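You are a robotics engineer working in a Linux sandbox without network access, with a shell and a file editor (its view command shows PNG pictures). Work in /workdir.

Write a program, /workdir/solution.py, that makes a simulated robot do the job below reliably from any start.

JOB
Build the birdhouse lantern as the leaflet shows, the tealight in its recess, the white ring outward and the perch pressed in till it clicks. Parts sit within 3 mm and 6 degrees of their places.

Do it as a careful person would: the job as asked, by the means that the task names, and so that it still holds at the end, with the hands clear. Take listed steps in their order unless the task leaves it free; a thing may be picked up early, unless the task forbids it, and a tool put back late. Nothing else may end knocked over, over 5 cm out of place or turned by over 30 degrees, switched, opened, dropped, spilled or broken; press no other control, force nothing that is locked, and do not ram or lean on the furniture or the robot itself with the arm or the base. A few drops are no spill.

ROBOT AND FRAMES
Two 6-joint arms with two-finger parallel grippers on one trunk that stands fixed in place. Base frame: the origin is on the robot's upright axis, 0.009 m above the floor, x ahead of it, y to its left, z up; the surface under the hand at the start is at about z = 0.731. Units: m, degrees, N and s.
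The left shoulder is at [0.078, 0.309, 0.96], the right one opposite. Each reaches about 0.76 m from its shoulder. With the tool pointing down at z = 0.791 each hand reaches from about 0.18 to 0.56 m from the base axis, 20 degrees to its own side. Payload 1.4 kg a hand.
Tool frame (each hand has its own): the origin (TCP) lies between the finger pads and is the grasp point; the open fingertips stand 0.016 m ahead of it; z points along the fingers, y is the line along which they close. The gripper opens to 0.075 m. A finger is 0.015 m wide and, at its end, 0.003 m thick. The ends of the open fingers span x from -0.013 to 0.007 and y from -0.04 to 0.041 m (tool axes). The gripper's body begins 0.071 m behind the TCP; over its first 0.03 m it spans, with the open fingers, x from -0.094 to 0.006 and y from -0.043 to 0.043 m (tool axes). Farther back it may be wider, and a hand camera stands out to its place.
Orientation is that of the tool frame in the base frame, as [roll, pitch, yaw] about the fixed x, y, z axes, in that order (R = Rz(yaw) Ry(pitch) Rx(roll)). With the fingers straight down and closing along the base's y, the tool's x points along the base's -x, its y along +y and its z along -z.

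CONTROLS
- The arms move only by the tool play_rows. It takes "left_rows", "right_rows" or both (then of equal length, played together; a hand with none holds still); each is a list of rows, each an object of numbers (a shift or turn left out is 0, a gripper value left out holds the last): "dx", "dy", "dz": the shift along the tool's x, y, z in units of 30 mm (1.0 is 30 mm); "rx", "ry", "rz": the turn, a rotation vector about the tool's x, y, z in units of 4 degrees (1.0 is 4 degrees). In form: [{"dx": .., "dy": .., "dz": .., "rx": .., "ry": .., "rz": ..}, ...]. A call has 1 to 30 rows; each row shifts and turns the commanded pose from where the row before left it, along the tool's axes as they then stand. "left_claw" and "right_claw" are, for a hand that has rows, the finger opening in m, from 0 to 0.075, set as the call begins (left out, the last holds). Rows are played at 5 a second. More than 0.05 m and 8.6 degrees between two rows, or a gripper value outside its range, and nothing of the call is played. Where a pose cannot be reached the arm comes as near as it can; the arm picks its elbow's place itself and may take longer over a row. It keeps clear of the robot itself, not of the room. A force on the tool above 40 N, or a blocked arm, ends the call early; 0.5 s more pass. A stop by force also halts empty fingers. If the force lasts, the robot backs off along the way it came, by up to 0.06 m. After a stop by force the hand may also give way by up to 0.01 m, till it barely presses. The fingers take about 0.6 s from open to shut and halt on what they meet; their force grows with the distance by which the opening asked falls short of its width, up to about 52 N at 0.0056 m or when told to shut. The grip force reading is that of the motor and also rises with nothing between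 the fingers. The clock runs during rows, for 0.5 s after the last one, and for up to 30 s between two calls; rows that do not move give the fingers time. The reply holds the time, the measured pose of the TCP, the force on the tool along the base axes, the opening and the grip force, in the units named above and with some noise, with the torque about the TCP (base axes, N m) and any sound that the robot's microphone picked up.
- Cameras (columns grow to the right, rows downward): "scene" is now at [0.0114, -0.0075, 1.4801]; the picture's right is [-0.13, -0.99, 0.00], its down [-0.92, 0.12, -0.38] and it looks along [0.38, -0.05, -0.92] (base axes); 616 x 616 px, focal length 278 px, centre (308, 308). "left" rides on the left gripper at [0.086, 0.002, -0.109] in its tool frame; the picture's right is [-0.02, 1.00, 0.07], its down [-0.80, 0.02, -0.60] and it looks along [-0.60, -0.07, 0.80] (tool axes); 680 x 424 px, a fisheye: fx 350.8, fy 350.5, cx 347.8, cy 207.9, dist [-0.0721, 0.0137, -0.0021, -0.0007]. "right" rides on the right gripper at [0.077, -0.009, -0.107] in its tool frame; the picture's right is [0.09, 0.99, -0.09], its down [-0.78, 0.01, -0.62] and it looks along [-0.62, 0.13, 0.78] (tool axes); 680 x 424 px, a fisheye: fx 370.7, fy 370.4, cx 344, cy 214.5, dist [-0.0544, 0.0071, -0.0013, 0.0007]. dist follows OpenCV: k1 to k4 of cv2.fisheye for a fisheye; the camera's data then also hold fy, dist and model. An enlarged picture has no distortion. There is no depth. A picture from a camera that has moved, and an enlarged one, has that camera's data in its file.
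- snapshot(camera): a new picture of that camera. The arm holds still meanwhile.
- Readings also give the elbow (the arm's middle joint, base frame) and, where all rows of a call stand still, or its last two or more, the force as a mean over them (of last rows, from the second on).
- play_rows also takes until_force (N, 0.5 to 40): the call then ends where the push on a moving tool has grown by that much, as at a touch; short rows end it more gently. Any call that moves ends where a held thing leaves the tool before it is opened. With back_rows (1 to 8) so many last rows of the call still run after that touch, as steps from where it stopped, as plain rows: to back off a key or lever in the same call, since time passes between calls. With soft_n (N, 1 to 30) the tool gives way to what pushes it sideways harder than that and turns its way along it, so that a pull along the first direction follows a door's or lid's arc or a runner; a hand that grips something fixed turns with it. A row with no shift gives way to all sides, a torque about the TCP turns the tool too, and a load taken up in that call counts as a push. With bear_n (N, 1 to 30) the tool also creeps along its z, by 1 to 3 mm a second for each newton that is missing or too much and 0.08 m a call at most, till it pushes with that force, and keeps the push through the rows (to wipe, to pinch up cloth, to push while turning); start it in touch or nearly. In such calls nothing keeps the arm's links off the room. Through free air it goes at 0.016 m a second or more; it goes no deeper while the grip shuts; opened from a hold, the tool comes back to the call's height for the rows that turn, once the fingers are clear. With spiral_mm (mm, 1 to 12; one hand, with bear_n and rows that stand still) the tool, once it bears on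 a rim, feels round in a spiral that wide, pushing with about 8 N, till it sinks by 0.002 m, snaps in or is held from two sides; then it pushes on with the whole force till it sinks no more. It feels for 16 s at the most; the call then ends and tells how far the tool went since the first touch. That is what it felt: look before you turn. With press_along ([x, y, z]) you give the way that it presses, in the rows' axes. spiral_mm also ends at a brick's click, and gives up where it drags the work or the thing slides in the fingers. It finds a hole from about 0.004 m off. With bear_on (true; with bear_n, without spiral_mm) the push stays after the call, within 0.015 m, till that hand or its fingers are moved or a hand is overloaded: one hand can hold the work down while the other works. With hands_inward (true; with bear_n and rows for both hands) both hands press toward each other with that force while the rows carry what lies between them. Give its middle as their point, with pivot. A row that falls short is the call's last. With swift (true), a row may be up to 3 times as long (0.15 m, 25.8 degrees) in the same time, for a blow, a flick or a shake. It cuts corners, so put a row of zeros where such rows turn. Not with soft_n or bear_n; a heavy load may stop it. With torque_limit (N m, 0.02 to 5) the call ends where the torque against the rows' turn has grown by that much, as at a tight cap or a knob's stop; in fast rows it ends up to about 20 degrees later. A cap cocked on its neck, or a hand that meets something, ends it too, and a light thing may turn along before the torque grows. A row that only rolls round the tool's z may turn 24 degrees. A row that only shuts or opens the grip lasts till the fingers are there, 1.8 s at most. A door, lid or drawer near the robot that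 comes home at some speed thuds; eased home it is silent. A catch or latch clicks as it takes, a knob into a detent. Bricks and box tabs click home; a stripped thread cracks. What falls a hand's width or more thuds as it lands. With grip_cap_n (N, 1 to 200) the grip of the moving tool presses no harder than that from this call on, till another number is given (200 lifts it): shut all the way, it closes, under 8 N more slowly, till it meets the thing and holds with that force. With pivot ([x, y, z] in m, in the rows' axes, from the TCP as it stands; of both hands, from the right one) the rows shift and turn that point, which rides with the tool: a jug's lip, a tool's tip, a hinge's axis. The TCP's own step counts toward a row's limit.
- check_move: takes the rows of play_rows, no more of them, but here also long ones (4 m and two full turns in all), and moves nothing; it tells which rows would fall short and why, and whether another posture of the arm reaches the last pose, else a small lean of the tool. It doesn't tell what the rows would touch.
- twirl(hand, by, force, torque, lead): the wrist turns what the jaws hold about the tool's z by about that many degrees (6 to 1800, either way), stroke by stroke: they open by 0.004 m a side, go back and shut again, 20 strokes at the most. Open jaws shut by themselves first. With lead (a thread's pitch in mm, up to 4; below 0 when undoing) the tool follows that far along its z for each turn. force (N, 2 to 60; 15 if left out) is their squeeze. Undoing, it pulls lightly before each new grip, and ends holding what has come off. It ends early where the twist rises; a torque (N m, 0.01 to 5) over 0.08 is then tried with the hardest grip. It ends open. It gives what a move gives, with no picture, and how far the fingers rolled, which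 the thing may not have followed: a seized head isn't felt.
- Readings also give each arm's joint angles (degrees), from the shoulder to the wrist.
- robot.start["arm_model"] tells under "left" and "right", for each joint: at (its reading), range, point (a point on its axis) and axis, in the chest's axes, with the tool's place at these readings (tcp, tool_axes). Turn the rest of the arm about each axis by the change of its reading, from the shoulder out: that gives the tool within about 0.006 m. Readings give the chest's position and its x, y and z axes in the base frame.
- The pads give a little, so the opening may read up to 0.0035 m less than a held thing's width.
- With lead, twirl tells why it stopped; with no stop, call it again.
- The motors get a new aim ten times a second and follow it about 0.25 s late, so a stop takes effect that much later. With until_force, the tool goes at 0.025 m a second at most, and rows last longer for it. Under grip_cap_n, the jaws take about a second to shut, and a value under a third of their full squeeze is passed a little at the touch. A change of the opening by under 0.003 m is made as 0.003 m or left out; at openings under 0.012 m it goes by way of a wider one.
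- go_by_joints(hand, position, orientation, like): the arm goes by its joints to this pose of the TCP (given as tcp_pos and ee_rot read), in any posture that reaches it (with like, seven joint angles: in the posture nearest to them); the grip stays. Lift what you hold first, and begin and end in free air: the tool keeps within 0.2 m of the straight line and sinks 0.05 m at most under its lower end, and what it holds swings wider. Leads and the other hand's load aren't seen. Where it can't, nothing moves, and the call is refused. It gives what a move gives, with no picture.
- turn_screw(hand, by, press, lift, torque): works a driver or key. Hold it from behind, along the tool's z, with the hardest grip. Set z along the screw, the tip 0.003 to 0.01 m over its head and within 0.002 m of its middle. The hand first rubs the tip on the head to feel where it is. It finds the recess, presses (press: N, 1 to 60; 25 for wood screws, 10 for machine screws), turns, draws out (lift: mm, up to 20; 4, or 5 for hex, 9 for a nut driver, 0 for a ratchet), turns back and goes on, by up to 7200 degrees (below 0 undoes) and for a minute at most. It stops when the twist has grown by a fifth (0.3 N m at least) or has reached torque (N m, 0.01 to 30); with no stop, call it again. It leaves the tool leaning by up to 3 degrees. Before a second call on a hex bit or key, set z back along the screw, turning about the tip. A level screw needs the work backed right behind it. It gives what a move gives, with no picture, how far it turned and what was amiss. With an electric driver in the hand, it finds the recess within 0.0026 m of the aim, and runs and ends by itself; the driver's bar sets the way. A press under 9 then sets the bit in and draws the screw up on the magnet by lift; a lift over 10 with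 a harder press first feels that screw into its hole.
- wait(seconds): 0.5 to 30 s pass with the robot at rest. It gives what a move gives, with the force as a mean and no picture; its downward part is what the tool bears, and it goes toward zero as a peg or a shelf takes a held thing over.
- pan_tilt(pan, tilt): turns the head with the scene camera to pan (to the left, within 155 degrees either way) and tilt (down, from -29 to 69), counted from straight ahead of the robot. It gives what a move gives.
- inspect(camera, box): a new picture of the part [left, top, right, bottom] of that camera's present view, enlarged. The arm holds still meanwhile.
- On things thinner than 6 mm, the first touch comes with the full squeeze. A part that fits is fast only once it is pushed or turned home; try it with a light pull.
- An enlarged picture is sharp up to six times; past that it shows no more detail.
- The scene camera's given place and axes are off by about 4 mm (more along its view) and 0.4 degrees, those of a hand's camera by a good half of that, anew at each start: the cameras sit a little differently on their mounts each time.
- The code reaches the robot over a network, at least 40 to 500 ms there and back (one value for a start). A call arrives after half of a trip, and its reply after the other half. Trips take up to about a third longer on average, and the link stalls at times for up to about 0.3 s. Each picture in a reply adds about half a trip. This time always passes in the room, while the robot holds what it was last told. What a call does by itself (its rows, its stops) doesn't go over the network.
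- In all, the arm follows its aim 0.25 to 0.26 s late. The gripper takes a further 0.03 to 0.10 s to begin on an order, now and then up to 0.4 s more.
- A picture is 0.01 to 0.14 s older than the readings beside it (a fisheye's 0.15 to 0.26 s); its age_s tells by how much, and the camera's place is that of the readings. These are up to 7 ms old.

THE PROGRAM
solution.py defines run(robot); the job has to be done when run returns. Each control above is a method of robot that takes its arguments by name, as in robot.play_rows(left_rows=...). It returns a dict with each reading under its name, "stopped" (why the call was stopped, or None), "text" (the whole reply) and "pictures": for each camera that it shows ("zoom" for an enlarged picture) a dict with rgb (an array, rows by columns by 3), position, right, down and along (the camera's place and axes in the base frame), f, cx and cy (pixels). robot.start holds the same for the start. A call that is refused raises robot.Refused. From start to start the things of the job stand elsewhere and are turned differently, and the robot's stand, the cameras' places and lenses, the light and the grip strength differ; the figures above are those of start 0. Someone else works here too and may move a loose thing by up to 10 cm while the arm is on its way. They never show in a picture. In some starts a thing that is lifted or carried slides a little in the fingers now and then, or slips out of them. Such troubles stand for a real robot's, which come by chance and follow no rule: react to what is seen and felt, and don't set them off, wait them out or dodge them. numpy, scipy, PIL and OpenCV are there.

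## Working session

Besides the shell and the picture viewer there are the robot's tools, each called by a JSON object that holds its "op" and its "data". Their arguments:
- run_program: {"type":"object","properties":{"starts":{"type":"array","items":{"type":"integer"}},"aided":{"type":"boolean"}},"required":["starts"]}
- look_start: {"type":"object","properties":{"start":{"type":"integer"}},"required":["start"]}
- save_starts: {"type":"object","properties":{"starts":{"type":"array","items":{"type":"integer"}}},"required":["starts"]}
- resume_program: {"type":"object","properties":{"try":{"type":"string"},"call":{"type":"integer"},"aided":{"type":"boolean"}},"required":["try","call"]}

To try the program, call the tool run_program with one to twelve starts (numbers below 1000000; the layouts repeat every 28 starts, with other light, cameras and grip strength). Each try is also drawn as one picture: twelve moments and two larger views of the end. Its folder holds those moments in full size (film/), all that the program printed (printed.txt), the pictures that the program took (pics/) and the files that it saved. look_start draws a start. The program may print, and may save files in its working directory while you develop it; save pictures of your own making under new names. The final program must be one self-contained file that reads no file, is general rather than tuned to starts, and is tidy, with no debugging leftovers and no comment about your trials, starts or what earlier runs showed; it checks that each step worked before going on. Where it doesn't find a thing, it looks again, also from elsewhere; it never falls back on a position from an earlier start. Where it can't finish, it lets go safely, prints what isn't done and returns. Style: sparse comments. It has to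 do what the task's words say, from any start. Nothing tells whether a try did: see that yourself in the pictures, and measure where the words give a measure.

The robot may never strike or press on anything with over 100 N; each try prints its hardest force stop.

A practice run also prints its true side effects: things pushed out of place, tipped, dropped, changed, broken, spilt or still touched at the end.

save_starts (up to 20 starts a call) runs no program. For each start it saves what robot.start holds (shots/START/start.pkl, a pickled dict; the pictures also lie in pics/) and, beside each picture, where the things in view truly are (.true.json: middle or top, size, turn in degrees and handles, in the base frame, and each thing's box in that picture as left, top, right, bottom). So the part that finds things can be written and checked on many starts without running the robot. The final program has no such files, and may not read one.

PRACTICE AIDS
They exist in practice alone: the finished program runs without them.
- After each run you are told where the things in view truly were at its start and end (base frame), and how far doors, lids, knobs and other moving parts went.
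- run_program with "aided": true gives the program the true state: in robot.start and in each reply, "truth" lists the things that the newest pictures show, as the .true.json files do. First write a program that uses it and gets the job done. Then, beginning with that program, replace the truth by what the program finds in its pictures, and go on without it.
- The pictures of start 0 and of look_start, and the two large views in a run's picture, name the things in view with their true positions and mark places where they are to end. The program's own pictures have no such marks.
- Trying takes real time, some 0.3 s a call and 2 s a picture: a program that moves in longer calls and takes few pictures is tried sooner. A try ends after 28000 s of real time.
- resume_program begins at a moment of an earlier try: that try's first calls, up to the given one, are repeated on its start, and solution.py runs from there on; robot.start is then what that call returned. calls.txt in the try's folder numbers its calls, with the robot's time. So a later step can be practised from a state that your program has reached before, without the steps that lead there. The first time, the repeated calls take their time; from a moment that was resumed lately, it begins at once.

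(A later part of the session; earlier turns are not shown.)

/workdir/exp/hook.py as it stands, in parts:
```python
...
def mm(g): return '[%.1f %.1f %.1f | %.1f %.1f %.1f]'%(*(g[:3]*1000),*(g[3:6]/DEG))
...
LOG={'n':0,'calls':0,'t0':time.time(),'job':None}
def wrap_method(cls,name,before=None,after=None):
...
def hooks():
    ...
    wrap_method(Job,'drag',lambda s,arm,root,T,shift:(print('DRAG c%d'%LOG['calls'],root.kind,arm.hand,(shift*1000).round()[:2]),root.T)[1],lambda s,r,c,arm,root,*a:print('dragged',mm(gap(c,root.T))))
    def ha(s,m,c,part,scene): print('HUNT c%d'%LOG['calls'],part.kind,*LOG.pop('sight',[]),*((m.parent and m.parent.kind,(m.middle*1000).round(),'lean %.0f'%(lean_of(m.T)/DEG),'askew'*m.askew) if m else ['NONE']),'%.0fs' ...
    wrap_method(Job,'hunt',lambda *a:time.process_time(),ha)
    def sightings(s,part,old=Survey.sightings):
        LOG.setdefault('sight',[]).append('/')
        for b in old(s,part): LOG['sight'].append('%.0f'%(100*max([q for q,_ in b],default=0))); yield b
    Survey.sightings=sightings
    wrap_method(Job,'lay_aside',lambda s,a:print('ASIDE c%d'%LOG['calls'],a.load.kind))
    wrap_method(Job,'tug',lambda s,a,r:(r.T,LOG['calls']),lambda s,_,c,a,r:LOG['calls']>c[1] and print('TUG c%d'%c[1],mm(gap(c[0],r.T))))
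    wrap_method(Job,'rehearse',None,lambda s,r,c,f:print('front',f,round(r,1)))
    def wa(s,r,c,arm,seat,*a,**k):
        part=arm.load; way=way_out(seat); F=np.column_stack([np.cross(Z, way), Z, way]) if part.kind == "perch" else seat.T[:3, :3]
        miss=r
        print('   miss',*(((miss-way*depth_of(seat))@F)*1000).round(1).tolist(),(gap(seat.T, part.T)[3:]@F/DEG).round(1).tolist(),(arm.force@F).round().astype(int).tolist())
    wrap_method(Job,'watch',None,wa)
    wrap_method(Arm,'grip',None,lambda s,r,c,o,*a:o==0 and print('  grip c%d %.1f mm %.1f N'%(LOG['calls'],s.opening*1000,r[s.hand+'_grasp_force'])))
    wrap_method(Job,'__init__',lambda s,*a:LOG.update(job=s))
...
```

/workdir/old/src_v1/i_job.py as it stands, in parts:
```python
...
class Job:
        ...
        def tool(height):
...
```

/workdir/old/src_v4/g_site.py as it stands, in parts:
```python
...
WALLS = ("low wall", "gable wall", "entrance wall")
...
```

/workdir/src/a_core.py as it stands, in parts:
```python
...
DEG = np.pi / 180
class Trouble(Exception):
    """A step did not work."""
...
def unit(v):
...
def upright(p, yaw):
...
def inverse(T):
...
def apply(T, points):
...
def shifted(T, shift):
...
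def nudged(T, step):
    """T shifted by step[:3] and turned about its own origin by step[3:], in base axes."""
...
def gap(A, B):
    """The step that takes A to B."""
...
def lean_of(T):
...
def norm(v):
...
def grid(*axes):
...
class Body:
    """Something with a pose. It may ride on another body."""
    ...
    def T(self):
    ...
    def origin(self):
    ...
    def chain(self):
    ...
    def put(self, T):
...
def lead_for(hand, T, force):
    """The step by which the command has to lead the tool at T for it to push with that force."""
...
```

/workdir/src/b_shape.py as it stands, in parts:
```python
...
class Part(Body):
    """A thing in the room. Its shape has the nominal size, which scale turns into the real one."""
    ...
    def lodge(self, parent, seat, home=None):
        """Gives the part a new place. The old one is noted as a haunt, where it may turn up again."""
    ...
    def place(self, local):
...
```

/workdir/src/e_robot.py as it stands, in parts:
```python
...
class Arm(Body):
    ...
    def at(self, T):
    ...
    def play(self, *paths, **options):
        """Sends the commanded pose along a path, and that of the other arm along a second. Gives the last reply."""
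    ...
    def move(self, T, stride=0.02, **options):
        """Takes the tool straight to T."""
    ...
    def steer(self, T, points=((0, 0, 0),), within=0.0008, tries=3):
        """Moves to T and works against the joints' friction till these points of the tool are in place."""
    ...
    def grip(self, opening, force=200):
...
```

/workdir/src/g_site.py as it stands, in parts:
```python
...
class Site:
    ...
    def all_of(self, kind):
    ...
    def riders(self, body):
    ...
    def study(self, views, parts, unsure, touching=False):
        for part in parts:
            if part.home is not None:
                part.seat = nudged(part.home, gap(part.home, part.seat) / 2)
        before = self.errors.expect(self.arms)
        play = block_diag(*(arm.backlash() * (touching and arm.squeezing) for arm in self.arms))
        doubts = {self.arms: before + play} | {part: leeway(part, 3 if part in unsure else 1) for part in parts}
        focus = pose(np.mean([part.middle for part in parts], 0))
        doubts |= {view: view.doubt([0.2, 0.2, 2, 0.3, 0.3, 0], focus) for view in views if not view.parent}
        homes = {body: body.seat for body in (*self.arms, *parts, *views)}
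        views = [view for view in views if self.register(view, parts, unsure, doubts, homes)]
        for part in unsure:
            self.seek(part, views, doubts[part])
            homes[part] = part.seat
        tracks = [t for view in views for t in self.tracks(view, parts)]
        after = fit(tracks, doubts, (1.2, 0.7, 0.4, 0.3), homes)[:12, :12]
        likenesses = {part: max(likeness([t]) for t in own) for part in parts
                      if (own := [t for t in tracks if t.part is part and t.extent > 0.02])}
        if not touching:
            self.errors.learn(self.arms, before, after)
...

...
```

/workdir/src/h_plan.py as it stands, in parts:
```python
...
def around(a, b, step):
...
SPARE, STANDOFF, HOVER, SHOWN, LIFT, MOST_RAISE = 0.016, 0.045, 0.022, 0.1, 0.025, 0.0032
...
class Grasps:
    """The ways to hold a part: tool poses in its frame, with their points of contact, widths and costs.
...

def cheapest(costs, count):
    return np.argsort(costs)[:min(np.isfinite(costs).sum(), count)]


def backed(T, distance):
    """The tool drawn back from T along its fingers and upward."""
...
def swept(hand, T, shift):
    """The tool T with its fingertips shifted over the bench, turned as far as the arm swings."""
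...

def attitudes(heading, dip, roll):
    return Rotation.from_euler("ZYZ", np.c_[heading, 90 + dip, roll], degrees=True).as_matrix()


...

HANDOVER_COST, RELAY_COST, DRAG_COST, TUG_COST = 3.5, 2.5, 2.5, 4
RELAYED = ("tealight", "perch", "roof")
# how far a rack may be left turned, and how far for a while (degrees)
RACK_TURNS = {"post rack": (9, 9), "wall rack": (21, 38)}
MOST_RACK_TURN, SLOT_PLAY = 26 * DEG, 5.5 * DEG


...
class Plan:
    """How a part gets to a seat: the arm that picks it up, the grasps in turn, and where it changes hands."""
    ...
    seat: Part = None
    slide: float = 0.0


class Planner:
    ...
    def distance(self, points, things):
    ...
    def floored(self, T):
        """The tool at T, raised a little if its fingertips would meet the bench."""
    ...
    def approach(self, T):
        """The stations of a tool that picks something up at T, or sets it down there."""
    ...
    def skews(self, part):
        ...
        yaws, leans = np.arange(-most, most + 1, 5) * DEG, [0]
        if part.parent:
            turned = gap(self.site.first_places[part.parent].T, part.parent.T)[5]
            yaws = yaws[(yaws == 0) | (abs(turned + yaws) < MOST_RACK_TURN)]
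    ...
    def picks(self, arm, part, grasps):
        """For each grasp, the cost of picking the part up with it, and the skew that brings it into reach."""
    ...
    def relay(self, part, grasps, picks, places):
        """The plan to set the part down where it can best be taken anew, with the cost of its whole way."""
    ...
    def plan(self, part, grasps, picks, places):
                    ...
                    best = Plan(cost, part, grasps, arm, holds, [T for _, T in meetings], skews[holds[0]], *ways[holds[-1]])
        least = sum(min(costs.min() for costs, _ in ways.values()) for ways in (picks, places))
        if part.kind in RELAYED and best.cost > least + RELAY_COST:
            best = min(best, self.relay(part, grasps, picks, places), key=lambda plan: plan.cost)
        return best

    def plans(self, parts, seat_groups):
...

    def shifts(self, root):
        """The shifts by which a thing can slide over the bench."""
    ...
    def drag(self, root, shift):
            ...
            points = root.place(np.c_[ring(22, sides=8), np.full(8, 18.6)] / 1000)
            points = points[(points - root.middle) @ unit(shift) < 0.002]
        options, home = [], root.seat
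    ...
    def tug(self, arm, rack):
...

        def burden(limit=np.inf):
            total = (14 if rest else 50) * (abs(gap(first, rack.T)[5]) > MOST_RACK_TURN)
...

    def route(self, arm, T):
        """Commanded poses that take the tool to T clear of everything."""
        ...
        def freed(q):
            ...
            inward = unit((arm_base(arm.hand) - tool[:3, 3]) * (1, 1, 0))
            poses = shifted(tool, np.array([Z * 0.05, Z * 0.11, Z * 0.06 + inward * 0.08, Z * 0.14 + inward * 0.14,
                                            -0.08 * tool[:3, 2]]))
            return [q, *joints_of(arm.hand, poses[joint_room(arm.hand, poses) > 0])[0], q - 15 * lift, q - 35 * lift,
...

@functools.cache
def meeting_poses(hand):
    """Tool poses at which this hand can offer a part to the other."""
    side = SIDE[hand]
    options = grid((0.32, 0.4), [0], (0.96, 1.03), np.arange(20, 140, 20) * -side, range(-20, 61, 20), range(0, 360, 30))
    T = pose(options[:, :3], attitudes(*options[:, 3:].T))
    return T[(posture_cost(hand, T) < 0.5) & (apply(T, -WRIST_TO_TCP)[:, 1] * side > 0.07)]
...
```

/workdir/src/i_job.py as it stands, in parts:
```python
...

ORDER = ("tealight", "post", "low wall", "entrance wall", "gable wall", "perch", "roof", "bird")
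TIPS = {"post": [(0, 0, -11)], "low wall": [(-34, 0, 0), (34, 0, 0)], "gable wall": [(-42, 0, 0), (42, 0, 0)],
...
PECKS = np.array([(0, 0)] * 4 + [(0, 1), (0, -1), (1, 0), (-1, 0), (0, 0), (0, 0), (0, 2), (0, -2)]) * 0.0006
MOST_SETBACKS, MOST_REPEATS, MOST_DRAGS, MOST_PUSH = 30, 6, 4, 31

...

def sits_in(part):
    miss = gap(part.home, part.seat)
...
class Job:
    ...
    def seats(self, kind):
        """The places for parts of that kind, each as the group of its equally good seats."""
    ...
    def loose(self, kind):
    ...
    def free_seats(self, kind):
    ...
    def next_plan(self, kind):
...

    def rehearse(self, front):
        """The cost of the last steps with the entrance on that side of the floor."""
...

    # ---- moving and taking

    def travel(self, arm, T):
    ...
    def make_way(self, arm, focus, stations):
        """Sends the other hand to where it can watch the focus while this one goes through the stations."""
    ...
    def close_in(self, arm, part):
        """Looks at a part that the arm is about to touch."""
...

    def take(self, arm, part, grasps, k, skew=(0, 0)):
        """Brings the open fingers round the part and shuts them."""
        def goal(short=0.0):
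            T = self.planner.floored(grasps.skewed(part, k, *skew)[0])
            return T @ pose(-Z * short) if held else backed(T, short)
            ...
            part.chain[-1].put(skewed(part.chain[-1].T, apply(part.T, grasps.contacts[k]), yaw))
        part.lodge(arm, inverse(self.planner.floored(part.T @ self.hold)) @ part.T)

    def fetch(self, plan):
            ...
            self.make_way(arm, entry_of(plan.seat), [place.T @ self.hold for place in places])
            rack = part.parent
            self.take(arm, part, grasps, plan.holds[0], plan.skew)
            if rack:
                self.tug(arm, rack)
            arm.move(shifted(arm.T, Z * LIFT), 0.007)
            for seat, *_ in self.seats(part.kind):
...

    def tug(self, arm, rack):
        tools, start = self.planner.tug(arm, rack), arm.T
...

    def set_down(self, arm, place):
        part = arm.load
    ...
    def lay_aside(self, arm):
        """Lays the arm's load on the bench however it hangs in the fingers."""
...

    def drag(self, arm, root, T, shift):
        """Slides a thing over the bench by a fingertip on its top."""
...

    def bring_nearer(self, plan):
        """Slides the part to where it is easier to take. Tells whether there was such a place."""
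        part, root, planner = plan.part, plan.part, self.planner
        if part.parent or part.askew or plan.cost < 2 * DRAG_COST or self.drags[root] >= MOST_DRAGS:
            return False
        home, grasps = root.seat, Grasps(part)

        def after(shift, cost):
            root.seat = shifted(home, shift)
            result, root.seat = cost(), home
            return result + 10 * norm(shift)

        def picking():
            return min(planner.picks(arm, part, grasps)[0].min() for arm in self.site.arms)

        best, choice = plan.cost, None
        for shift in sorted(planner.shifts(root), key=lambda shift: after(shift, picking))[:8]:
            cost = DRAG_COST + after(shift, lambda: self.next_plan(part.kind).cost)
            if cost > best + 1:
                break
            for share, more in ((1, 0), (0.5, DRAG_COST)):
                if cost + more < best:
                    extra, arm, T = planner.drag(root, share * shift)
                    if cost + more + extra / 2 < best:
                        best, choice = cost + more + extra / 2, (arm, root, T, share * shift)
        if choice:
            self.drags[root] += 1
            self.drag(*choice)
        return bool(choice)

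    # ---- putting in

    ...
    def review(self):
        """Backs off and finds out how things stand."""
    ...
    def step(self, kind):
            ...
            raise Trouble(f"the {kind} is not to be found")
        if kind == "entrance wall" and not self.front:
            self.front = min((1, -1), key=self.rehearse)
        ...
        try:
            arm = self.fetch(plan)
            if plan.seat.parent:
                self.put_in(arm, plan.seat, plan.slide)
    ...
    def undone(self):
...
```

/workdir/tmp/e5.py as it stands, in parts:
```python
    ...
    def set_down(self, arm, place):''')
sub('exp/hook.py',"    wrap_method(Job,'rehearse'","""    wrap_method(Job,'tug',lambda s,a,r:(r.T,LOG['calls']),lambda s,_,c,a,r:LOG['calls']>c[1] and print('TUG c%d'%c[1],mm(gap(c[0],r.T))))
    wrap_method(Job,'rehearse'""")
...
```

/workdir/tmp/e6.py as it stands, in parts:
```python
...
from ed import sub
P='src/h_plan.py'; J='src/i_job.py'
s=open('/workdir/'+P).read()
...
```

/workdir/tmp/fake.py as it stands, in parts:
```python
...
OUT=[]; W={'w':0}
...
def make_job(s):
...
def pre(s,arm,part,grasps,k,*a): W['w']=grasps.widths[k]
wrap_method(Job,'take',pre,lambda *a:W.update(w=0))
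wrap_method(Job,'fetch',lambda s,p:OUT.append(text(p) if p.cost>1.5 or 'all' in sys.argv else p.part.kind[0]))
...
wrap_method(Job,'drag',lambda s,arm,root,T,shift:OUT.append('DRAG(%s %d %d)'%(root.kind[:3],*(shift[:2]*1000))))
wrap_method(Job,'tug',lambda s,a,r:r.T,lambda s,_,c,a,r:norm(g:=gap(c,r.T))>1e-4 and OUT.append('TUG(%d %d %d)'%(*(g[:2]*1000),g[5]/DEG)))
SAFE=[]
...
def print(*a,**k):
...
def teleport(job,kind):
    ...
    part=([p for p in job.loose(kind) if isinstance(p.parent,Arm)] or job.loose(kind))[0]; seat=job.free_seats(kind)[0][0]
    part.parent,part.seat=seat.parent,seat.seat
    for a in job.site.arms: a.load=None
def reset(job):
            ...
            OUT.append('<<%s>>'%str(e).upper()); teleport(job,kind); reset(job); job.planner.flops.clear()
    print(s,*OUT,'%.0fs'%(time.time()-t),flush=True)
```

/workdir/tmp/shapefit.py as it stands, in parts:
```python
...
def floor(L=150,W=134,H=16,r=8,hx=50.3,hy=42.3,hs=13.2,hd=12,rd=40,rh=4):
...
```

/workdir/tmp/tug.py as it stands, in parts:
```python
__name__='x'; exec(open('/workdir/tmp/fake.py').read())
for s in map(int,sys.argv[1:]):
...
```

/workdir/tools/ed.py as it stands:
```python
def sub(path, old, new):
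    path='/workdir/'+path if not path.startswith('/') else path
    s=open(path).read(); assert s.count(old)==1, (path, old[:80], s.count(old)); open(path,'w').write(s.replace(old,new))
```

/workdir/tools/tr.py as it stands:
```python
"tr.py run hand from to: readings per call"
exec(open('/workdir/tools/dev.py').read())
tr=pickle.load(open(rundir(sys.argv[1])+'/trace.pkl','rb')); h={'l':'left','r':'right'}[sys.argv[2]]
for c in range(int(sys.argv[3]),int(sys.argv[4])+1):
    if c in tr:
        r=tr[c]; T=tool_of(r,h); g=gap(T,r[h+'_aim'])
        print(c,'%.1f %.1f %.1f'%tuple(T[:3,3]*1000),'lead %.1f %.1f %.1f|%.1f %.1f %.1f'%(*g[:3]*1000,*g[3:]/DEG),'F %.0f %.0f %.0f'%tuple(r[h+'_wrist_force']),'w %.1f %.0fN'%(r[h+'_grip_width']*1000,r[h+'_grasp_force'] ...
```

```bash
cd /workdir; sed -i 's/    part.parent,part.seat=seat.parent,seat.seat$/    part.parent,part.seat,part.home=seat.parent,seat.seat,seat.seat/' tmp/fake.py; cat > tmp/d18.py <<'E'
__name__='x'; exec(open('/workdir/tmp/fake.py').read())
job=make_job(18); reset(job); site=job.site; pl=job.planner
while job.undone()[0]!='low wall': teleport(job,job.undone()[0])
for p in site.parts+site.leaflets:
    if p.kind!='post': print(p.kind,(p.middle*1000).round(),round(np.degrees(np.arctan2(p.T[1,0],p.T[0,0]))))
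near,far=sorted(site.all_of('low wall'),key=lambda p:p.origin[0]); s=job.free_seats('low wall')[0][0]; near.parent,near.seat=s.parent,s.seat
rack=far.parent; home=rack.seat; G=Grasps(far); others=[t for t in site.things if rack not in t.chain]
keep=site.parts; out=[]
for dx,dy,yaw in grid(np.arange(-.08,.041,.02),np.arange(-.16,.2,.04),range(-40,91,10)):
    rack.seat=shifted(home@upright(0*Z,yaw*DEG),np.array([dx,dy,0])); pts=rack.place(rack.shape.points)
    gaps={t.kind:t.distance(pts).min() for t in others}
    if min(gaps.values())>0:
        c=[pl.picks(a,far,G)[0].min() for a in site.arms]
        if min(c)<25: out.append((round(min(c),1),int(np.argmin(c)),round(dx*1000),round(dy*1000),int(yaw),round(min(gaps.values())*1000)))
print(len(out)); print(*[str(o).replace('np.float64','') for o in sorted(out,key=lambda o:np.hypot(o[2],o[3])+2*abs(o[4]))[:14]],sep='\n')
E
time python3 tmp/d18.py & cat > tmp/d3.py <<'E'
__name__='x'; exec(open('/workdir/tmp/fake.py').read())
for n in (3,11):
    job=make_job(n); reset(job); site=job.site; pl=job.planner
    while job.undone()[0]!='entrance wall': teleport(job,job.undone()[0])
    fl=job.floor; home=fl.seat; others=[t for t in site.things if fl not in t.chain]
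    def reh(front):
        job.front=front; before=[(p,p.parent,p.seat) for p in site.parts]; c=[]
        for kind in ORDER[3:]:
            if kind in ('perch','bird'): c.append(round(float(job.next_plan(kind).cost),1))
            (part,),seat=site.all_of(kind),job.seats(kind)[0][0]; part.parent,part.seat=seat.parent,seat.seat
        for p,a,b in before: p.parent,p.seat=a,b
        return c
    for dx,dy,yaw in grid((0,-.04,-.08),(-.04,0,.04),(-25,0,25)):
        fl.seat=shifted(home@upright(0*Z,yaw*DEG),np.array([dx,dy,0])); g=min(t.distance(fl.place(fl.shape.points)).min() for t in others)
        if g>0.002: print(n,dx,dy,yaw,'gap %.0f'%(g*1000),reh(1),reh(-1) if n==3 else '',flush=True)
E
time timeout 560 python3 tmp/d3.py; wait
```

```text
3 0.0 0.0 -25.0 gap 15 [8.3, 0.3] [9.2, 0.3]
3 0.0 0.0 0.0 gap 33 [inf, 0.3] [inf, 0.1]
3 0.0 0.0 25.0 gap 16 [7.8, 2.2] [6.2, 2.2]
3 0.0 0.04 -25.0 gap 9 [5.9, 0.3] [6.7, 0.1]
3 -0.04 0.0 -25.0 gap 16 [inf, 0.1] [9.8, 0.2]
3 -0.04 0.0 0.0 gap 26 [11.0, 0.2] [7.6, 1.0]
3 -0.04 0.0 25.0 gap 33 [inf, 0.5] [8.4, 0.5]
3 -0.04 0.04 -25.0 gap 25 [inf, 0.1] [6.8, 0.1]
3 -0.04 0.04 0.0 gap 10 [13.8, 0.3] [6.2, 0.3]
3 -0.04 0.04 25.0 gap 6 [inf, 0.6] [6.3, 0.5]
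3 -0.08 -0.04 0.0 gap 3 [11.8, 0.2] [8.6, 1.1]
3 -0.08 0.0 -25.0 gap 10 [inf, 0.1] [10.7, 0.5]
3 -0.08 0.0 25.0 gap 14 [inf, 0.2] [9.1, 0.4]
3 -0.08 0.04 -25.0 gap 40 [inf, 0.1] [8.7, 0.1]
3 -0.08 0.04 0.0 gap 23 [11.3, 0.1] [7.0, 0.1]
3 -0.08 0.04 25.0 gap 32 [inf, 0.2] [7.0, 0.2]
11 0.0 -0.04 -25.0 gap 5 [6.3, inf] 
11 0.0 -0.04 25.0 gap 3 [inf, inf] 
11 0.0 0.0 -25.0 gap 37 [6.3, inf] 
11 0.0 0.0 0.0 gap 23 [6.2, 26.2] 
11 0.0 0.0 25.0 gap 41 [inf, 26.3] 
11 0.0 0.04 -25.0 gap 15 [6.5, 11.9] 
11 0.0 0.04 0.0 gap 26 [6.3, 17.2] 
11 0.0 0.04 25.0 gap 13 [inf, 12.0] 
floor [523. -62. 741.] 152
post rack [ 447. -253.  741.] 50
wall rack [701.  94. 743.] 64
low wall [707.  27. 780.] -116
low wall [758. 131. 780.] -116
gable wall [644.  57. 802.] 64
entrance wall [695. 161. 802.] 64
roof [548. 181. 771.] 52
bird [353.  26. 758.] -25
tealight [523. -62. 763.] 152
perch [386. -68. 740.] -10
leaflet [ 702. -266.  860.] -134
leaflet [1154.  293.  865.] -127
88
((1.4), 0, 0, 0, 60, 0)
((4.0), 0, -40, -40, 40, 3)
((3.2), 0, 0, -40, 50, 26)
((2.2), 0, 20, 0, 60, 9)
((1.9), 0, -20, -40, 50, 17)
((6.6), 0, 20, -40, 50, 33)
((1.4), 0, -40, -40, 50, 6)
((1.6), 0, 0, -40, 60, 19)
((0.8), 0, 20, 0, 70, 12)
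((3.1), 0, 40, 0, 60, 19)
((0.7), 0, -20, -40, 60, 7)
((2.0), 0, 20, -40, 60, 35)
((3.2), 0, 40, -40, 60, 50)
((6.4), 0, 40, 40, 60, 0)
11 -0.04 -0.04 -25.0 gap 28 [7.0, 25.1] 
11 -0.04 -0.04 0.0 gap 19 [6.8, 25.4] 
11 -0.04 0.0 -25.0 gap 50 [6.9, 17.4] 
11 -0.04 0.0 0.0 gap 33 [6.8, 16.9] 
11 -0.04 0.0 25.0 gap 38 [8.7, 23.1] 
11 -0.04 0.04 -25.0 gap 17 [6.5, 10.1] 
11 -0.04 0.04 25.0 gap 4 [8.4, 11.5] 
11 -0.08 -0.04 -25.0 gap 3 [7.9, 16.4] 
11 -0.08 -0.04 0.0 gap 20 [8.3, 16.2] 
11 -0.08 -0.04 25.0 gap 29 [10.6, 17.2] 
11 -0.08 0.0 -25.0 gap 22 [11.7, 10.0] 
11 -0.08 0.0 0.0 gap 5 [13.4, 10.8] 
11 -0.08 0.0 25.0 gap 26 [17.3, 13.7] 
11 -0.08 0.04 25.0 gap 4 [13.3, 9.8] 
real	0m42.198s
user	0m41.752s
sys	0m0.098s

real	1m0.446s
user	1m40.159s
sys	0m1.604s
```

```bash
cd /workdir; head -22 runs/040_start11/log.txt | cut -c1-200;  python3 tools/tr.py 11 l 20 29;  python3 tools/tr.py 11 l 43 50; python3 tools/tr.py 11 l 84 92
```

```text
DRAG c17 tealight left [ -90. -156.]
  grip c19 0.0 mm 36.5 N
 L1 c23 sl tea73 l[-5.6 5.4 0.3 | -2.7 0.6 0.6] r[-2.4 7.1 0.1 | -0.0 0.0 0.3] tea[4.4 0.6 -4.4 | 0.0 -0.0 0.3]
HUNT c39 tealight / 11 75 None [718.  65. 753.] lean 0  1s
dragged [11.8 -16.8 -4.4 | 0.0 -0.0 0.2]
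DRAG c39 tealight left [-127. -127.]
  grip c41 0.0 mm 36.0 N
 L2 c44 l tea66 l[-2.8 -1.7 -3.2 | 0.1 0.3 0.3] r[-1.4 -1.2 -0.0 | -0.0 -0.0 -0.1] tea[5.1 0.7 -1.3 | -0.0 0.0 0.1]
HUNT c59 tealight / 11 8 76 None [721.  65. 751.] lean 0  1s
dragged [3.1 -0.3 -1.3 | 0.0 -0.0 -0.5]
DRAG c59 tealight left [-127. -127.]
  grip c61 0.0 mm 36.0 N
 L3 c64 l tea70 tea[3.3 0.7 -0.5 | -0.0 0.0 0.2]
HUNT c80 tealight / 9 7 7 76 None [724.  63. 751.] lean 0  1s
dragged [2.9 -1.3 -0.5 | -0.0 -0.0 0.3]
DRAG c80 tealight left [-127. -127.]
  grip c82 0.0 mm 36.0 N
 L4 c86 sl tea73 l[1.1 0.1 2.3 | -1.0 -0.1 0.3] tea[0.6 -0.1 -0.4 | 0.0 -0.0 1.4]
dragged [-119.5 -127.9 -0.4 | 0.0 -0.0 1.5]
PLAN c101 t412 cpu152 tealight 1.5 right [[0.0, 0.0, 17.0]] pitch 30 30 skew 0/0 slide 0.0015 [0. 0.] 
 L5 c107 sr tea67 r[-0.4 -1.1 -2.4 | 0.1 0.4 -0.2] tea[-0.4 -0.1 0.2 | -0.0 -0.0 -0.6]
 L6 c109 r tea67
20 713.8 164.3 827.6 lead -623.3 359.0 210.7|9.4 35.4 27.0 F -9 2 0 w 0.0 36N
21 710.5 91.3 800.1 lead 3.3 73.4 24.5|2.8 1.4 2.9 F 2 -0 1 w 0.0 37N
24 720.9 85.4 774.9 lead -11.1 6.1 23.4|-2.0 1.2 -0.4 F -7 2 2 w 0.0 36N
25 719.3 86.8 771.2 lead -0.6 0.1 1.1|-0.2 -0.4 0.3 F 4 -1 -0 w 0.0 37N
26 719.0 87.4 772.2 lead -1.9 0.8 -0.8|0.5 0.2 -0.1 F -2 1 -1 w 0.0 36N
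27 715.0 83.5 764.2 lead 2.2 4.6 10.1|0.3 -1.2 0.7 F 3 0 6 w 0.0 36N
28 612.3 -66.3 750.3 lead 84.5 152.6 -5.0|-0.2 0.8 14.5 F -1 1 2 w 0.0 36N
29 613.7 -66.9 769.9 lead -6.6 0.0 -24.6|0.1 0.6 -0.5 F 1 -0 -1 w 0.0 37N
43 712.4 68.5 797.8 lead 3.5 151.0 93.6|-7.0 3.1 19.1 F 0 -0 2 w 0.0 36N
45 719.0 72.8 776.7 lead -7.1 -2.9 19.7|-0.3 0.5 0.2 F -8 4 3 w 0.0 36N
46 719.5 72.4 778.6 lead -0.5 1.8 -1.3|0.3 0.2 0.0 F -2 1 0 w 0.0 36N
47 714.1 68.6 766.2 lead 5.5 5.6 13.1|0.2 -1.9 0.8 F 0 -1 5 w 0.0 36N
48 584.4 -49.3 752.9 lead 118.1 120.9 -5.9|-0.7 2.2 13.2 F 5 -2 0 w 0.0 36N
49 584.8 -50.2 771.7 lead -8.8 -3.0 -24.7|-0.3 1.8 -1.2 F -2 1 -1 w 0.0 36N
50 584.9 -50.2 771.9 lead -0.5 0.9 3.0|0.1 -0.4 0.2 F 0 -1 -1 w 0.0 36N
84 725.4 69.2 797.6 lead 3.7 111.6 81.2|3.6 3.5 5.4 F 1 -1 1 w 0.0 36N
87 723.8 70.7 772.7 lead 1.1 -1.0 22.4|-0.9 -0.5 -1.4 F -6 3 2 w 0.0 36N
88 724.3 69.6 771.1 lead -1.0 0.6 -1.3|0.1 0.1 0.1 F -6 2 2 w 0.0 37N
89 722.1 67.4 763.5 lead 1.2 1.8 6.0|0.1 -0.7 0.3 F -0 1 8 w 0.0 37N
90 601.6 -60.7 764.4 lead 101.3 129.3 -28.5|2.9 6.8 11.9 F 4 -0 4 w 0.0 37N
91 603.1 -60.3 784.2 lead -27.2 4.7 -48.3|3.7 6.2 -2.9 F -0 1 -2 w 0.0 37N
92 603.9 -60.5 785.0 lead -2.3 -0.2 1.4|0.0 -0.1 -0.2 F -1 0 -3 w 0.0 37N
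```

```bash
cd /workdir && cat > tmp/e1.py <<'E'
exec(open('/workdir/tools/ed.py').read())
J='src/i_job.py'; P='src/h_plan.py'
def cut(path,a,b,new):
    s=open('/workdir/'+path).read(); i=s.index(a); j=s.index(b,i); open('/workdir/'+path,'w').write(s[:i]+new+s[j:])
cut(P,'    def tug(self','    def route(self','''    def burden(self, rack, limit=np.inf):
        """The cost of emptying a rack, as far as it is under the limit. The rack has to end near its first place."""
        parts = sorted((part for part in self.site.parts if part.parent is rack), key=lambda part: -part.origin[0])
        step = gap(self.site.first_places[rack].T, rack.T)
        total = (ASTRAY_COST if parts[1:] else STUCK_COST) * (abs(step[5]) > MOST_RACK_TURN or norm(step[:3]) > MOST_RACK_SHIFT)
        for part in parts:
            if total < limit:
                grasps = plain_grasps(part.kind, part.scale)
                total += min(STUCK_COST, *(self.picks(arm, part, grasps)[0].min() for arm in self.site.arms))
        return total

    def handles(self, root):
        """Plans for gripping the posts and walls that stand in a rack or the floor, in groups."""
        for part, arm in itertools.product(self.site.riders(root), self.site.arms):
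            if part.kind in ("post", *WALLS):
                grasps = plain_grasps(part.kind, part.scale)
                costs, skews = self.picks(arm, part, grasps)
                if len(best := cheapest(costs, 60)):
                    yield [Plan(costs[k] + 2 * (part.kind == "post"), part, grasps, arm, [k], (), skews[k]) for k in best]

    def best_handle(self, root, way, handles):
        """The plan for taking the root along the way by the best of the handles."""
        best, home = Plan(np.inf, root), root.seat
        for plans in handles:
            part, grasps, k = plans[0].part, plans[0].grasps, [plan.holds[0] for plan in plans]
            costs = np.array([plan.cost for plan in plans])
            for root.seat in way[2::2]:
                costs += self.cost(plans[0].arm, self.approach(part.T @ grasps.T[k])[::2], grasps.openings[k], self.site.things) / 2
            root.seat = home
            if costs.min() < best.cost:
                best = dataclasses.replace(plans[costs.argmin()], cost=costs.min(), seat=root.at(way[-1]))
        return best

    def shove(self, root, burden, ignored=None):
        """The plan for moving a rack or the house by a part that stands in it, if that lessens the burden enough."""
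        first, home, handles = self.site.first_places[root].T, root.seat, list(self.handles(root))
        others = [thing for thing in self.site.things if thing.chain[-1] not in (root, ignored)] + self.site.clutter
        (lengths, yaws), best, choice = SHOVES[root.kind], burden(np.inf) - SHOVE_COST, None
        shifts = [0 * X] + [length / 1000 * way for length in lengths for way in around(X, Y, 45 if length < 30 else 30)]
        steps = [gap(home, shifted(first @ upright(0 * Z, yaw * DEG), shift))
                 for shift in shifts for yaw in np.r_[0, yaws, np.negative(yaws)]]
        for effort, step in sorted((norm(step * np.repeat([20, 2], 3)), tuple(step)) for step in steps):
            if effort > best:
                break
            way = slide_way(home, nudged(home, np.array(step)))
            gaps = np.min([thing.distance(apply(way, root.shape.points * root.scale)) for thing in others], (0, 2))
            if gaps.min() >= min(gaps[0], 0.004):
                root.seat = way[-1]
                cost, root.seat = effort + burden(best - effort), home
                if cost < best and cost + (plan := self.best_handle(root, way, handles)).cost / 3 < best:
                    best, choice = cost + plan.cost / 3, plan
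        return choice

''')
sub(P,'''HANDOVER_COST, RELAY_COST, DRAG_COST, TUG_COST = 3.5, 2.5, 2.5, 4''','''HANDOVER_COST, RELAY_COST, DRAG_COST, SHOVE_COST, ASTRAY_COST, STUCK_COST = 3.5, 2.5, 2.5, 3, 14, 40''')
sub(P,'''# how far a rack may be left turned, and how far for a while (degrees)
RACK_TURNS = {"post rack": (9, 9), "wall rack": (21, 38)}
MOST_RACK_TURN, SLOT_PLAY = 26 * DEG, 5.5 * DEG
''','''# the shifts (mm) and turns (degrees) from its first place that are tried for a thing
SHOVES = {"post rack": ((18, 36), (9,)), "wall rack": ((18, 36, 60), (7, 14, 21, 34, 44)), "floor": ((25, 50, 80), (12, 24))}
MOST_RACK_SHIFT, MOST_RACK_TURN, SLOT_PLAY = 0.044, 26 * DEG, 5.5 * DEG
''')
sub(P,'''def cheapest(costs''','''@functools.cache
def plain_grasps(kind, scale):
    return Grasps(Part(kind, np.eye(4), scale))


def cheapest(costs''')
sub(P,'''def attitudes(''','''def slide_way(A, B):
    """Poses of a thing that slides over the bench from A to B."""
    return nudged(A, np.linspace(0, 1, 5)[:, None] * gap(A, B) * (1, 1, 0, 0, 0, 1))


def attitudes(''')
sub(P,'''        if part.parent:
            turned =''','''        if part.home is not None:
            yaws = [0]
        elif part.parent:
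            turned =''')
sub(P,'@ unit(shift) < 0.002]','@ unit(shift) < -0.006]')
cut(J,'    def tug(self','    def set_down','''    def shove(self, plan):
        """Moves a rack or the house by a part that stands in it."""
        arm, part, root = plan.arm, plan.part, plan.part.parent
        self.make_way(arm, root.middle, slide_way(root.T, plan.seat.T) @ part.seat @ plan.grasps.T[plan.holds[0]])
        self.clasp(arm, part, plan.grasps, plan.holds[0], plan.skew)
        start = arm.T
        for T in slide_way(root.T, plan.seat.T)[1:] @ inverse(root.T) @ start:
            arm.move(T, 0.003)
        root.put(slide_way(root.T, arm.T @ inverse(start) @ root.T)[-1])
        arm.play([nudged(arm.aim, 0.7 * gap(arm.aim, arm.read))])
        arm.grip(arm.opening + SPARE)
        arm.move(backed(arm.T, STANDOFF))
        self.review()

    def rearrange(self, root, burden, bearable):
        """Shoves a rack or the house to where the coming steps are easier. Tells whether it did."""
        if self.drags[root] >= MOST_DRAGS or any(arm.load for arm in self.site.arms) or burden(np.inf) < bearable:
            return False
        self.drags[root] += 1
        if plan := self.planner.shove(root, burden):
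            self.shove(plan)
        return bool(plan)

    def make_room(self, rack):
        """Shoves the house out of the way that the rack has to go. Tells whether it did."""
        if plan := self.planner.shove(rack, functools.partial(self.planner.burden, rack), self.floor):
            points = apply(slide_way(rack.T, plan.seat.T), rack.shape.points * rack.scale)
            return self.rearrange(self.floor, lambda _: STUCK_COST * (self.floor.distance(points).min() < 0.018), 1)
        return False

''')
sub(J,'''    def take(self, arm, part, grasps, k, skew=(0, 0)):
        """Brings''','''    def clasp(self, arm, part, grasps, k, skew):
        """Brings''')
sub(J,'''        part.lodge(arm, inverse(self.planner.floored(''','''
    def take(self, arm, part, grasps, k, skew=(0, 0)):
        self.clasp(arm, part, grasps, k, skew)
        part.lodge(arm, inverse(self.planner.floored(''')
sub(J,'''            rack = part.parent
            self.take(arm, part, grasps, plan.holds[0], plan.skew)
            if rack:
                self.tug(arm, rack)
''','''            self.take(arm, part, grasps, plan.holds[0], plan.skew)
''')
cut(J,'    def rehearse','    # ---- moving and taking','''    def rehearse(self, front, limit=np.inf):
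        """The cost of the last steps with the entrance on that side of the floor, as far as it is under the limit."""
        self.front, total = front, 0
        before = [(part, part.parent, part.seat) for part in self.site.parts]
        for kind in ORDER[3:]:
            if total < limit:
                plan = self.next_plan(kind)
                total += min(plan.cost, STUCK_COST, plan.placing + (8 if draggable(plan.part) else np.inf))
            (part,), seat = self.site.all_of(kind), self.seats(kind)[0][0]
            part.parent, part.seat = seat.parent, seat.seat
        for part, parent, seat in before:
            part.parent, part.seat = parent, seat
        self.front = 0
        return total

''')
sub(J,'''def sits_in(''','''def draggable(part):
    return not (part.parent or part.askew or part.kind in ("post", "bird") and lean_of(part.T) < 45 * DEG)


def sits_in(''')
cut(J,'    def bring_nearer','    # ---- putting in','''    def bring_nearer(self, plan):
        """Slides the part to where it is easier to take. Tells whether there was such a place."""
        part, planner = plan.part, self.planner
        if not draggable(part) or plan.cost <= plan.placing + DRAG_COST + 1 or self.drags[part] >= MOST_DRAGS:
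            return False
        home, grasps = part.seat, Grasps(part)

        def after(shift, cost):
            part.seat = shifted(home, shift)
            result, part.seat = cost(), home
            return result + 10 * norm(shift)

        def picking():
            return min(planner.picks(arm, part, grasps)[0].min() for arm in self.site.arms)

        best, choice = plan.cost - 1, None
        for shift in sorted(planner.shifts(part), key=lambda shift: after(shift, picking))[:8]:
            cost = DRAG_COST + after(shift, lambda: self.next_plan(part.kind).cost)
            if cost > best + 1:
                break
            for share, more in ((1, 0), (0.5, DRAG_COST)):
                if cost + more < best:
                    extra, arm, T = planner.drag(part, share * shift)
                    if cost + more + extra / 2 < best:
                        best, choice = cost + more + extra / 2, (arm, part, T, share * shift)
        if choice:
            self.drags[part] += 1
            self.drag(*choice)
        return bool(choice)

''')
cut(J,'    def drag(self','    def bring_nearer','''    def drag(self, arm, part, T, shift):
        """Slides a part over the bench by a fingertip on its top."""
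        touch = Body(inverse(part.T) @ T, part)
        self.make_way(arm, part.middle, [T, swept(arm.hand, T, shift)])
        arm.grip(0)
        self.travel(arm, shifted(T, Z * HOVER))
        for height in (0.008, 0.002):
            self.close_in(arm, part)
            arm.steer(shifted(touch.T, Z * height))
        lead = lead_for(arm.hand, arm.read, -5 * Z) - np.r_[Z, 0 * Z] * 0.003
        arm.play(nudged(arm.aim, np.linspace(0.2, 1, 5)[:, None] * lead))
        arm.play(swept(arm.hand, arm.aim, np.linspace(0, 1, 30)[:, None] * shift))
        arm.play(nudged(arm.aim, np.linspace(0.2, 1, 5)[:, None] * gap(arm.aim, shifted(arm.read, Z * HOVER))))
        part.seat = shifted(part.seat, shift)
        self.review()

''')
cut(J,'        if kind == "entrance wall" and not self.front:','        try:\n            arm = self.fetch','''        rack = next((part.parent for part in self.loose(kind) if part.parent and not part.held), None)
        if rack and self.rearrange(rack, functools.partial(self.planner.burden, rack), ASTRAY_COST if self.drags[rack] else 7):
            return
        if kind == "entrance wall" and not self.front:
            if self.rearrange(self.floor, lambda limit: min(self.rehearse(front, limit) for front in (1, -1)), 24):
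                return
            self.front = min((1, -1), key=self.rehearse)
        plan = self.next_plan(kind)
        if self.bring_nearer(plan):
            return
        if not np.isfinite(plan.cost):
            if plan.part.held:
                self.lay_aside(plan.part.parent)
            elif rack and self.make_room(rack):
                return
            raise Trouble(f"there is no way to take the {kind} to its place")
''')
sub(J,'MOST_PUSH = 30, 6, 4, 31','MOST_PUSH = 30, 6, 8, 31')
sub(P,'''    slide: float = 0.0
''','''    slide: float = 0.0
    placing: float = 0.0
''')
sub(P,'''        least = sum(min(costs.min() for costs, _ in ways.values()) for ways in (picks, places))
        if part.kind in RELAYED and best.cost > least + RELAY_COST:
            best = min(best, self.relay(part, grasps, picks, places), key=lambda plan: plan.cost)
        return best
''','''        picking, placing = (min(costs.min() for costs, _ in ways.values()) for ways in (picks, places))
        if part.kind in RELAYED and best.cost > picking + placing + RELAY_COST:
            best = min(best, self.relay(part, grasps, picks, places), key=lambda plan: plan.cost)
        return dataclasses.replace(best, placing=placing)
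''')
s=open('/workdir/'+P).read(); i=s.index('    def shifts(self, root)'); j=s.index('    def burden')
s=s[:i]+s[i:j].replace('root','part').replace('a thing','a part').replace('if part not in thing.chain','if thing is not part')+s[j:]; open('/workdir/'+P,'w').write(s)
sub('exp/hook.py','''    wrap_method(Job,'tug',lambda s,a,r:(r.T,LOG['calls']),lambda s,_,c,a,r:LOG['calls']>c[1] and print('TUG c%d'%c[1],mm(gap(c[0],r.T))))
    wrap_method(Job,'rehearse',None,lambda s,r,c,f:print('front',f,round(r,1)))
''','''    xy=lambda g:'(%.0f %.0f %.0f)'%(*g[:2]*1000,g[5]/DEG)
    wrap_method(Job,'shove',lambda s,p:(print('SHOVE c%d'%LOG['calls'],p.seat.kind,p.part.kind[:3],p.arm.hand[0],'%.1f'%p.cost,xy(gap(s.site.first_places[p.part.parent].T,p.seat.T))),p.part.parent)[1],lambda s,_,r,p:print('shoved',xy(gap(s.site.first_places[r].T,r.T))))
''')
sub('tmp/fake.py','''wrap_method(Job,'tug',lambda s,a,r:r.T,lambda s,_,c,a,r:norm(g:=gap(c,r.T))>1e-4 and OUT.append('TUG(%d %d %d)'%(*(g[:2]*1000),g[5]/DEG)))''',
'''wrap_method(Job,'shove',lambda s,p:OUT.append('SHOVE(%s by %s %s%.1f: %.0f %.0f %.0f)'%(p.seat.kind[:4],p.part.kind[:3],p.arm.hand[0],p.cost,*((g:=gap(s.site.first_places[p.part.parent].T,p.seat.T))[:2]*1000),g[5]/DEG)))''')
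sub('tmp/fake.py',"    print(s,*OUT,","    print(s,*OUT,*['ASTRAY' for r in job.site.parts if 'rack' in r.kind and job.planner.burden(r)],")
open('/workdir/tools/ed.py','a').write('''
def cut(path,a,b,new):
    s=open('/workdir/'+path).read(); assert s.count(a)==1,(a,s.count(a)); i=s.index(a); j=s.index(b,i); open('/workdir/'+path,'w').write(s[:i]+new+s[j:])
J='src/i_job.py'; P='src/h_plan.py'; S='src/g_site.py'; F='src/f_find.py'; R='src/e_robot.py'
''')
E
python3 tmp/e1.py; cat > tools/brief.sh <<'E'
sed -E 's/ [tplegrb]( [tplegrb])* / /g; s/ sl[12]\)/)/g; s/ [a-z]{2}:[lr]>*[12]\.[0-9]\([^)]*\)//g'
E
chmod +x tools/brief.sh; (timeout 570 python3 tmp/fake.py 18 26 2>&1 | tools/brief.sh) & timeout 570 python3 tmp/fake.py 3 11 23 2>&1 | tools/brief.sh; wait
```

```text
3 SHOVE(floo by low l0.0: -69 40 12) <<THE FINGERS MISSED THE LOW WALL>> <<THE LOW WALL IS NOT TO BE FOUND>> <<THERE IS NO WAY TO TAKE THE PERCH TO ITS PLACE>> 502s
18 lo:r7.1(70,70 sk0/6 sl30) SHOVE(wall by gab r7.9: -36 0 -7) <<THE FINGERS MISSED THE GABLE WALL>> SHOVE(floo by low r0.0: -25 43 24) <<THE FINGERS MISSED THE LOW WALL>> <<THE LOW WALL IS NOT TO BE FOUND>> <<THE GABLE WALL IS NOT TO BE FOUND>> ro:l>6.5(40,70) 351s
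```

```bash
cd /workdir && cat > tmp/e1.py <<'E'
exec(open('/workdir/tools/ed.py').read())
sub('tmp/fake.py',"wrap_method(Job,'take',pre","wrap_method(Job,'clasp',pre")
sub(P,'''# the shifts (mm) and turns (degrees) from its first place that are tried for a thing
SHOVES = {"post rack": ((18, 36), (9,)), "wall rack": ((18, 36, 60), (7, 14, 21, 34, 44)), "floor": ((25, 50, 80), (12, 24))}
''','''# the moves from its first place that are tried for a thing: lengths (mm), steps between their directions, and turns (degrees)
SHOVES = {"post rack": ((18, 36), 30, (9,)), "wall rack": ((18, 36, 60), 30, (10, 21, 34, 44)), "floor": ((40, 80), 45, (22,))}
''')
sub(P,'(lengths, yaws), best, choice','(lengths, fan, yaws), best, choice')
sub(P,'around(X, Y, 45 if length < 30 else 30)]','around(X, Y, fan)]')
E
python3 tmp/e1.py; (timeout 575 python3 tmp/fake.py 18 26 2>&1 | tools/brief.sh) & timeout 575 python3 tmp/fake.py 3 11 23 2>&1 | tools/brief.sh; wait
```

```text
3 SHOVE(floo by low l0.0: 0 40 -22) en:l5.1(40,40 sk10/6) pe:r_6.3(-10,-10) pe:l4.0(40,40) 197s
11 DRAG(tea -75 -129) te:r3.8(40,40 sl3) po:l>>9.6(50,50) SHOVE(floo by low r0.0: -80 0 0) pe:l_7.2(-20,-20) 227s
23 bi:r>>9.0(-10,40) 41s
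18 SHOVE(wall by gab r8.9: -9 -16 -10) lo:r6.0(70,70 sk5/0 sl10) <<THERE IS NO WAY TO TAKE THE LOW WALL TO ITS PLACE>> SHOVE(floo by low r0.0: 28 -28 0) en:l7.8(70,70 sk-15/-6) ga:l3.2(50,50 sk-5/-6) ro:l>6.5(40,70) 334s
```

```bash
cd /workdir; cat > tmp/d18.py <<'E'
__name__='x'; exec(open('/workdir/tmp/fake.py').read())
job=make_job(18); reset(job); site=job.site; pl=job.planner
while job.undone()[0]!='low wall': teleport(job,job.undone()[0])
near,far=sorted(site.all_of('low wall'),key=lambda p:p.origin[0]); s=job.free_seats('low wall')[0][0]; near.parent,near.seat=s.parent,s.seat
rack=far.parent; home=rack.seat; G=Grasps(far); others=[t for t in site.things if rack not in t.chain and job.floor not in t.chain]
fl=job.floor.at(job.floor.T); job.floor.seat=shifted(job.floor.seat,np.array([-.06,-.03,0])); H=list(pl.handles(rack))
out=[]
for dx,dy,yaw in grid(np.arange(-.10,.041,.02),np.arange(-.12,.09,.03),range(-50,21,10)):
    rack.seat=goal=shifted(home@upright(0*Z,yaw*DEG),np.array([dx,dy,0])); pts=apply(way:=slide_way(home,goal),rack.shape.points*rack.scale)
    gaps={t.kind:t.distance(pts).min() for t in others}
    if min(gaps.values())>-.01:
        c=[pl.picks(a,far,G)[0].min() for a in site.arms]; rack.seat=home
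        if min(c)<25: out.append((round(min(c)),int(np.argmin(c)),round(dx*1000),round(dy*1000),int(yaw),round(min(gaps.values())*1000),round(fl.distance(pts).min()*1000),'h %.1f'%pl.best_handle(rack,way,H).cost))
print(len(out)); print(*sorted(out,key=lambda o:np.hypot(o[2],o[3])+1.5*abs(o[4]))[:30],sep='\n')
E
python3 tmp/d18.py & timeout 500 python3 tmp/fake.py 26 per roo bir 2>&1 | tail -5; wait
```

```text
26 pe:r_11.3(30,30 sk-5/0) pe:r3.7(0,0) tightl-4 r <<NO CLEAR WAY FOR THE LEFT HAND>> <<THERE IS NO WAY TO TAKE THE BIRD TO ITS PLACE>> 39s
137
(11, 0, -60, 60, -10, -2, 37, 'h inf')
(9, 0, -80, 30, -10, -2, 21, 'h inf')
(12, 1, -60, 0, -30, -1, -1, 'h inf')
(12, 1, -80, 0, -20, -1, -5, 'h inf')
(11, 1, -40, -30, -40, 3, -5, 'h inf')
(14, 1, -20, -30, -50, 2, 0, 'h 2.8')
(10, 1, -60, -30, -30, 7, -5, 'h inf')
(11, 1, -60, -60, -20, 39, -5, 'h 8.3')
(6, 0, -60, 60, -20, -2, 37, 'h 4.6')
(9, 0, -100, 0, -10, -2, -5, 'h inf')
(12, 1, -80, -60, -10, 25, -5, 'h inf')
(7, 0, -80, 60, -10, -2, 37, 'h inf')
(13, 1, -40, 0, -50, -2, 15, 'h 3.7')
(10, 1, -80, -30, -20, 4, -5, 'h inf')
(5, 0, -80, 30, -20, -2, 17, 'h inf')
(7, 1, -100, -60, 0, 4, -5, 'h inf')
(7, 0, -100, 60, 0, -2, 37, 'h inf')
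(11, 1, -40, -60, -30, 40, -5, 'h inf')
(10, 1, -100, -30, -10, -1, -5, 'h inf')
(7, 0, -100, 30, -10, -2, 12, 'h inf')
(5, 0, -60, 0, -40, -2, 2, 'h 3.0')
(8, 1, -80, -90, 0, 28, -5, 'h inf')
(8, 1, -60, -90, -10, 40, -5, 'h inf')
(11, 1, -20, -60, -40, 38, -5, 'h inf')
(5, 0, -80, 0, -30, -2, -5, 'h 7.7')
(13, 1, -40, -30, -50, -2, -5, 'h 3.0')
(3, 0, -40, 30, -50, -2, 31, 'h 3.2')
(11, 1, -60, -30, -40, 2, -5, 'h 6.6')
(2, 0, -60, 30, -40, -2, 26, 'h 3.6')
(9, 1, -60, -60, -30, 32, -5, 'h inf')
```

```bash
cd /workdir && cat > tmp/e1.py <<'E'
exec(open('/workdir/tools/ed.py').read())
sub(P,'''SHOVES = {"post rack": ((18, 36), 30, (9,)), "wall rack": ((18, 36, 60), 30, (10, 21, 34, 44)), "floor": ((40, 80), 45, (22,))}
''','''SHOVES = {"post rack": ((18, 36), 30, (9,)), "wall rack": ((18, 36, 68), 30, (10, 21, 38)),
          "floor": ((40, 80), 45, (22,)), "roof": ((50, 90, 130), 30, (25,))}
''')
sub(P,'def shove(self, root, burden, ignored=None):\n        """The plan for moving a rack or the house by a part that stands in it, if that lessens the burden enough."""',
'def shove(self, root, burden, ignored=()):\n        """The plan for gripping a thing and sliding it over the bench, if that lessens the burden enough."""')
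sub(P,'not in (root, ignored)]','not in (root, *ignored)]')
sub(P,'''"""Plans for gripping the posts and walls that stand in a rack or the floor, in groups."""''','''"""Plans for gripping a thing, or the posts and walls that stand in it, in groups."""''')
sub(P,'if part.kind in ("post", *WALLS):\n                grasps = plain','if part.kind in ("post", "roof", *WALLS):\n                grasps = plain')
sub(P,'''np.array([Z * 0.05, Z * 0.11, Z * 0.06 + inward * 0.08, Z * 0.14 + inward * 0.14,
                                            -0.08 * tool[:3, 2]]))''','''np.array([Z * 0.05, Z * 0.11, Z * 0.16, Z * 0.06 + inward * 0.08,
                                            Z * 0.14 + inward * 0.14, -0.08 * tool[:3, 2]]))''')
sub(J,'''        """Moves a rack or the house by a part that stands in it."""
        arm, part, root = plan.arm, plan.part, plan.part.parent
        self.make_way(arm, root.middle, slide_way(root.T, plan.seat.T) @ part.seat @ plan.grasps.T[plan.holds[0]])
''','''        """Slides a thing over the bench, gripping it or a part that stands in it."""
        arm, part, root = plan.arm, plan.part, plan.part.chain[-1]
        grip = inverse(root.T) @ part.T @ plan.grasps.T[plan.holds[0]]
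        self.make_way(arm, root.middle, slide_way(root.T, plan.seat.T) @ grip)
''')
sub(J,'"""Shoves a rack or the house to where','"""Shoves a thing to where')
cut(J,'    def make_room','    def set_down','''    def make_room(self, rack):
        """Shoves the house or the roof out of the way that the rack has to go. Tells whether it did."""
        movable = [self.floor, *self.loose("roof")]
        if plan := self.planner.shove(rack, functools.partial(self.planner.burden, rack), movable):
            points = apply(slide_way(rack.T, plan.seat.T), rack.shape.points * rack.scale)
            thing = min(movable, key=lambda thing: thing.distance(points).min())
            return self.rearrange(thing, lambda _: STUCK_COST * (thing.distance(points).min() < 0.018), 1)
        return False

''')
sub('exp/hook.py','first_places[p.part.parent].T,p.seat.T))),p.part.parent)','first_places[p.part.chain[-1]].T,p.seat.T))),p.part.chain[-1])')
sub('tmp/fake.py','first_places[p.part.parent]','first_places[p.part.chain[-1]]')
sub(P,'first, home, handles = self.site.first_places[root].T,','first, home, handles = self.site.first_places.get(root, root).T,')
E
python3 tmp/e1.py; (timeout 1100 python3 tmp/fake.py 18 2>&1 | tools/brief.sh) & timeout 1100 python3 tmp/fake.py 26 25 2>&1 | tools/brief.sh; wait
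```

```text
18 SHOVE(wall by gab r8.9: -9 -16 -10) lo:r6.0(70,70 sk5/0 sl10) <<THERE IS NO WAY TO TAKE THE LOW WALL TO ITS PLACE>> SHOVE(floo by low r0.0: 28 -28 0) en:l7.8(70,70 sk-15/-6) ga:l3.2(50,50 sk-5/-6) ro:l>6.5(40,70) 331s
26 DRAG(tea -60 0) DRAG(tea -57 -15) SHOVE(floo by low l0.0: 0 -80 -22) pe:r3.5(0,0) tightl-6 tightl-0 337s
25 po:l>>7.9(50,50) lo:r>4.3(-50,50) en:r>>7.7(20,40) bi:l>6.9(-20,60) 46s
```

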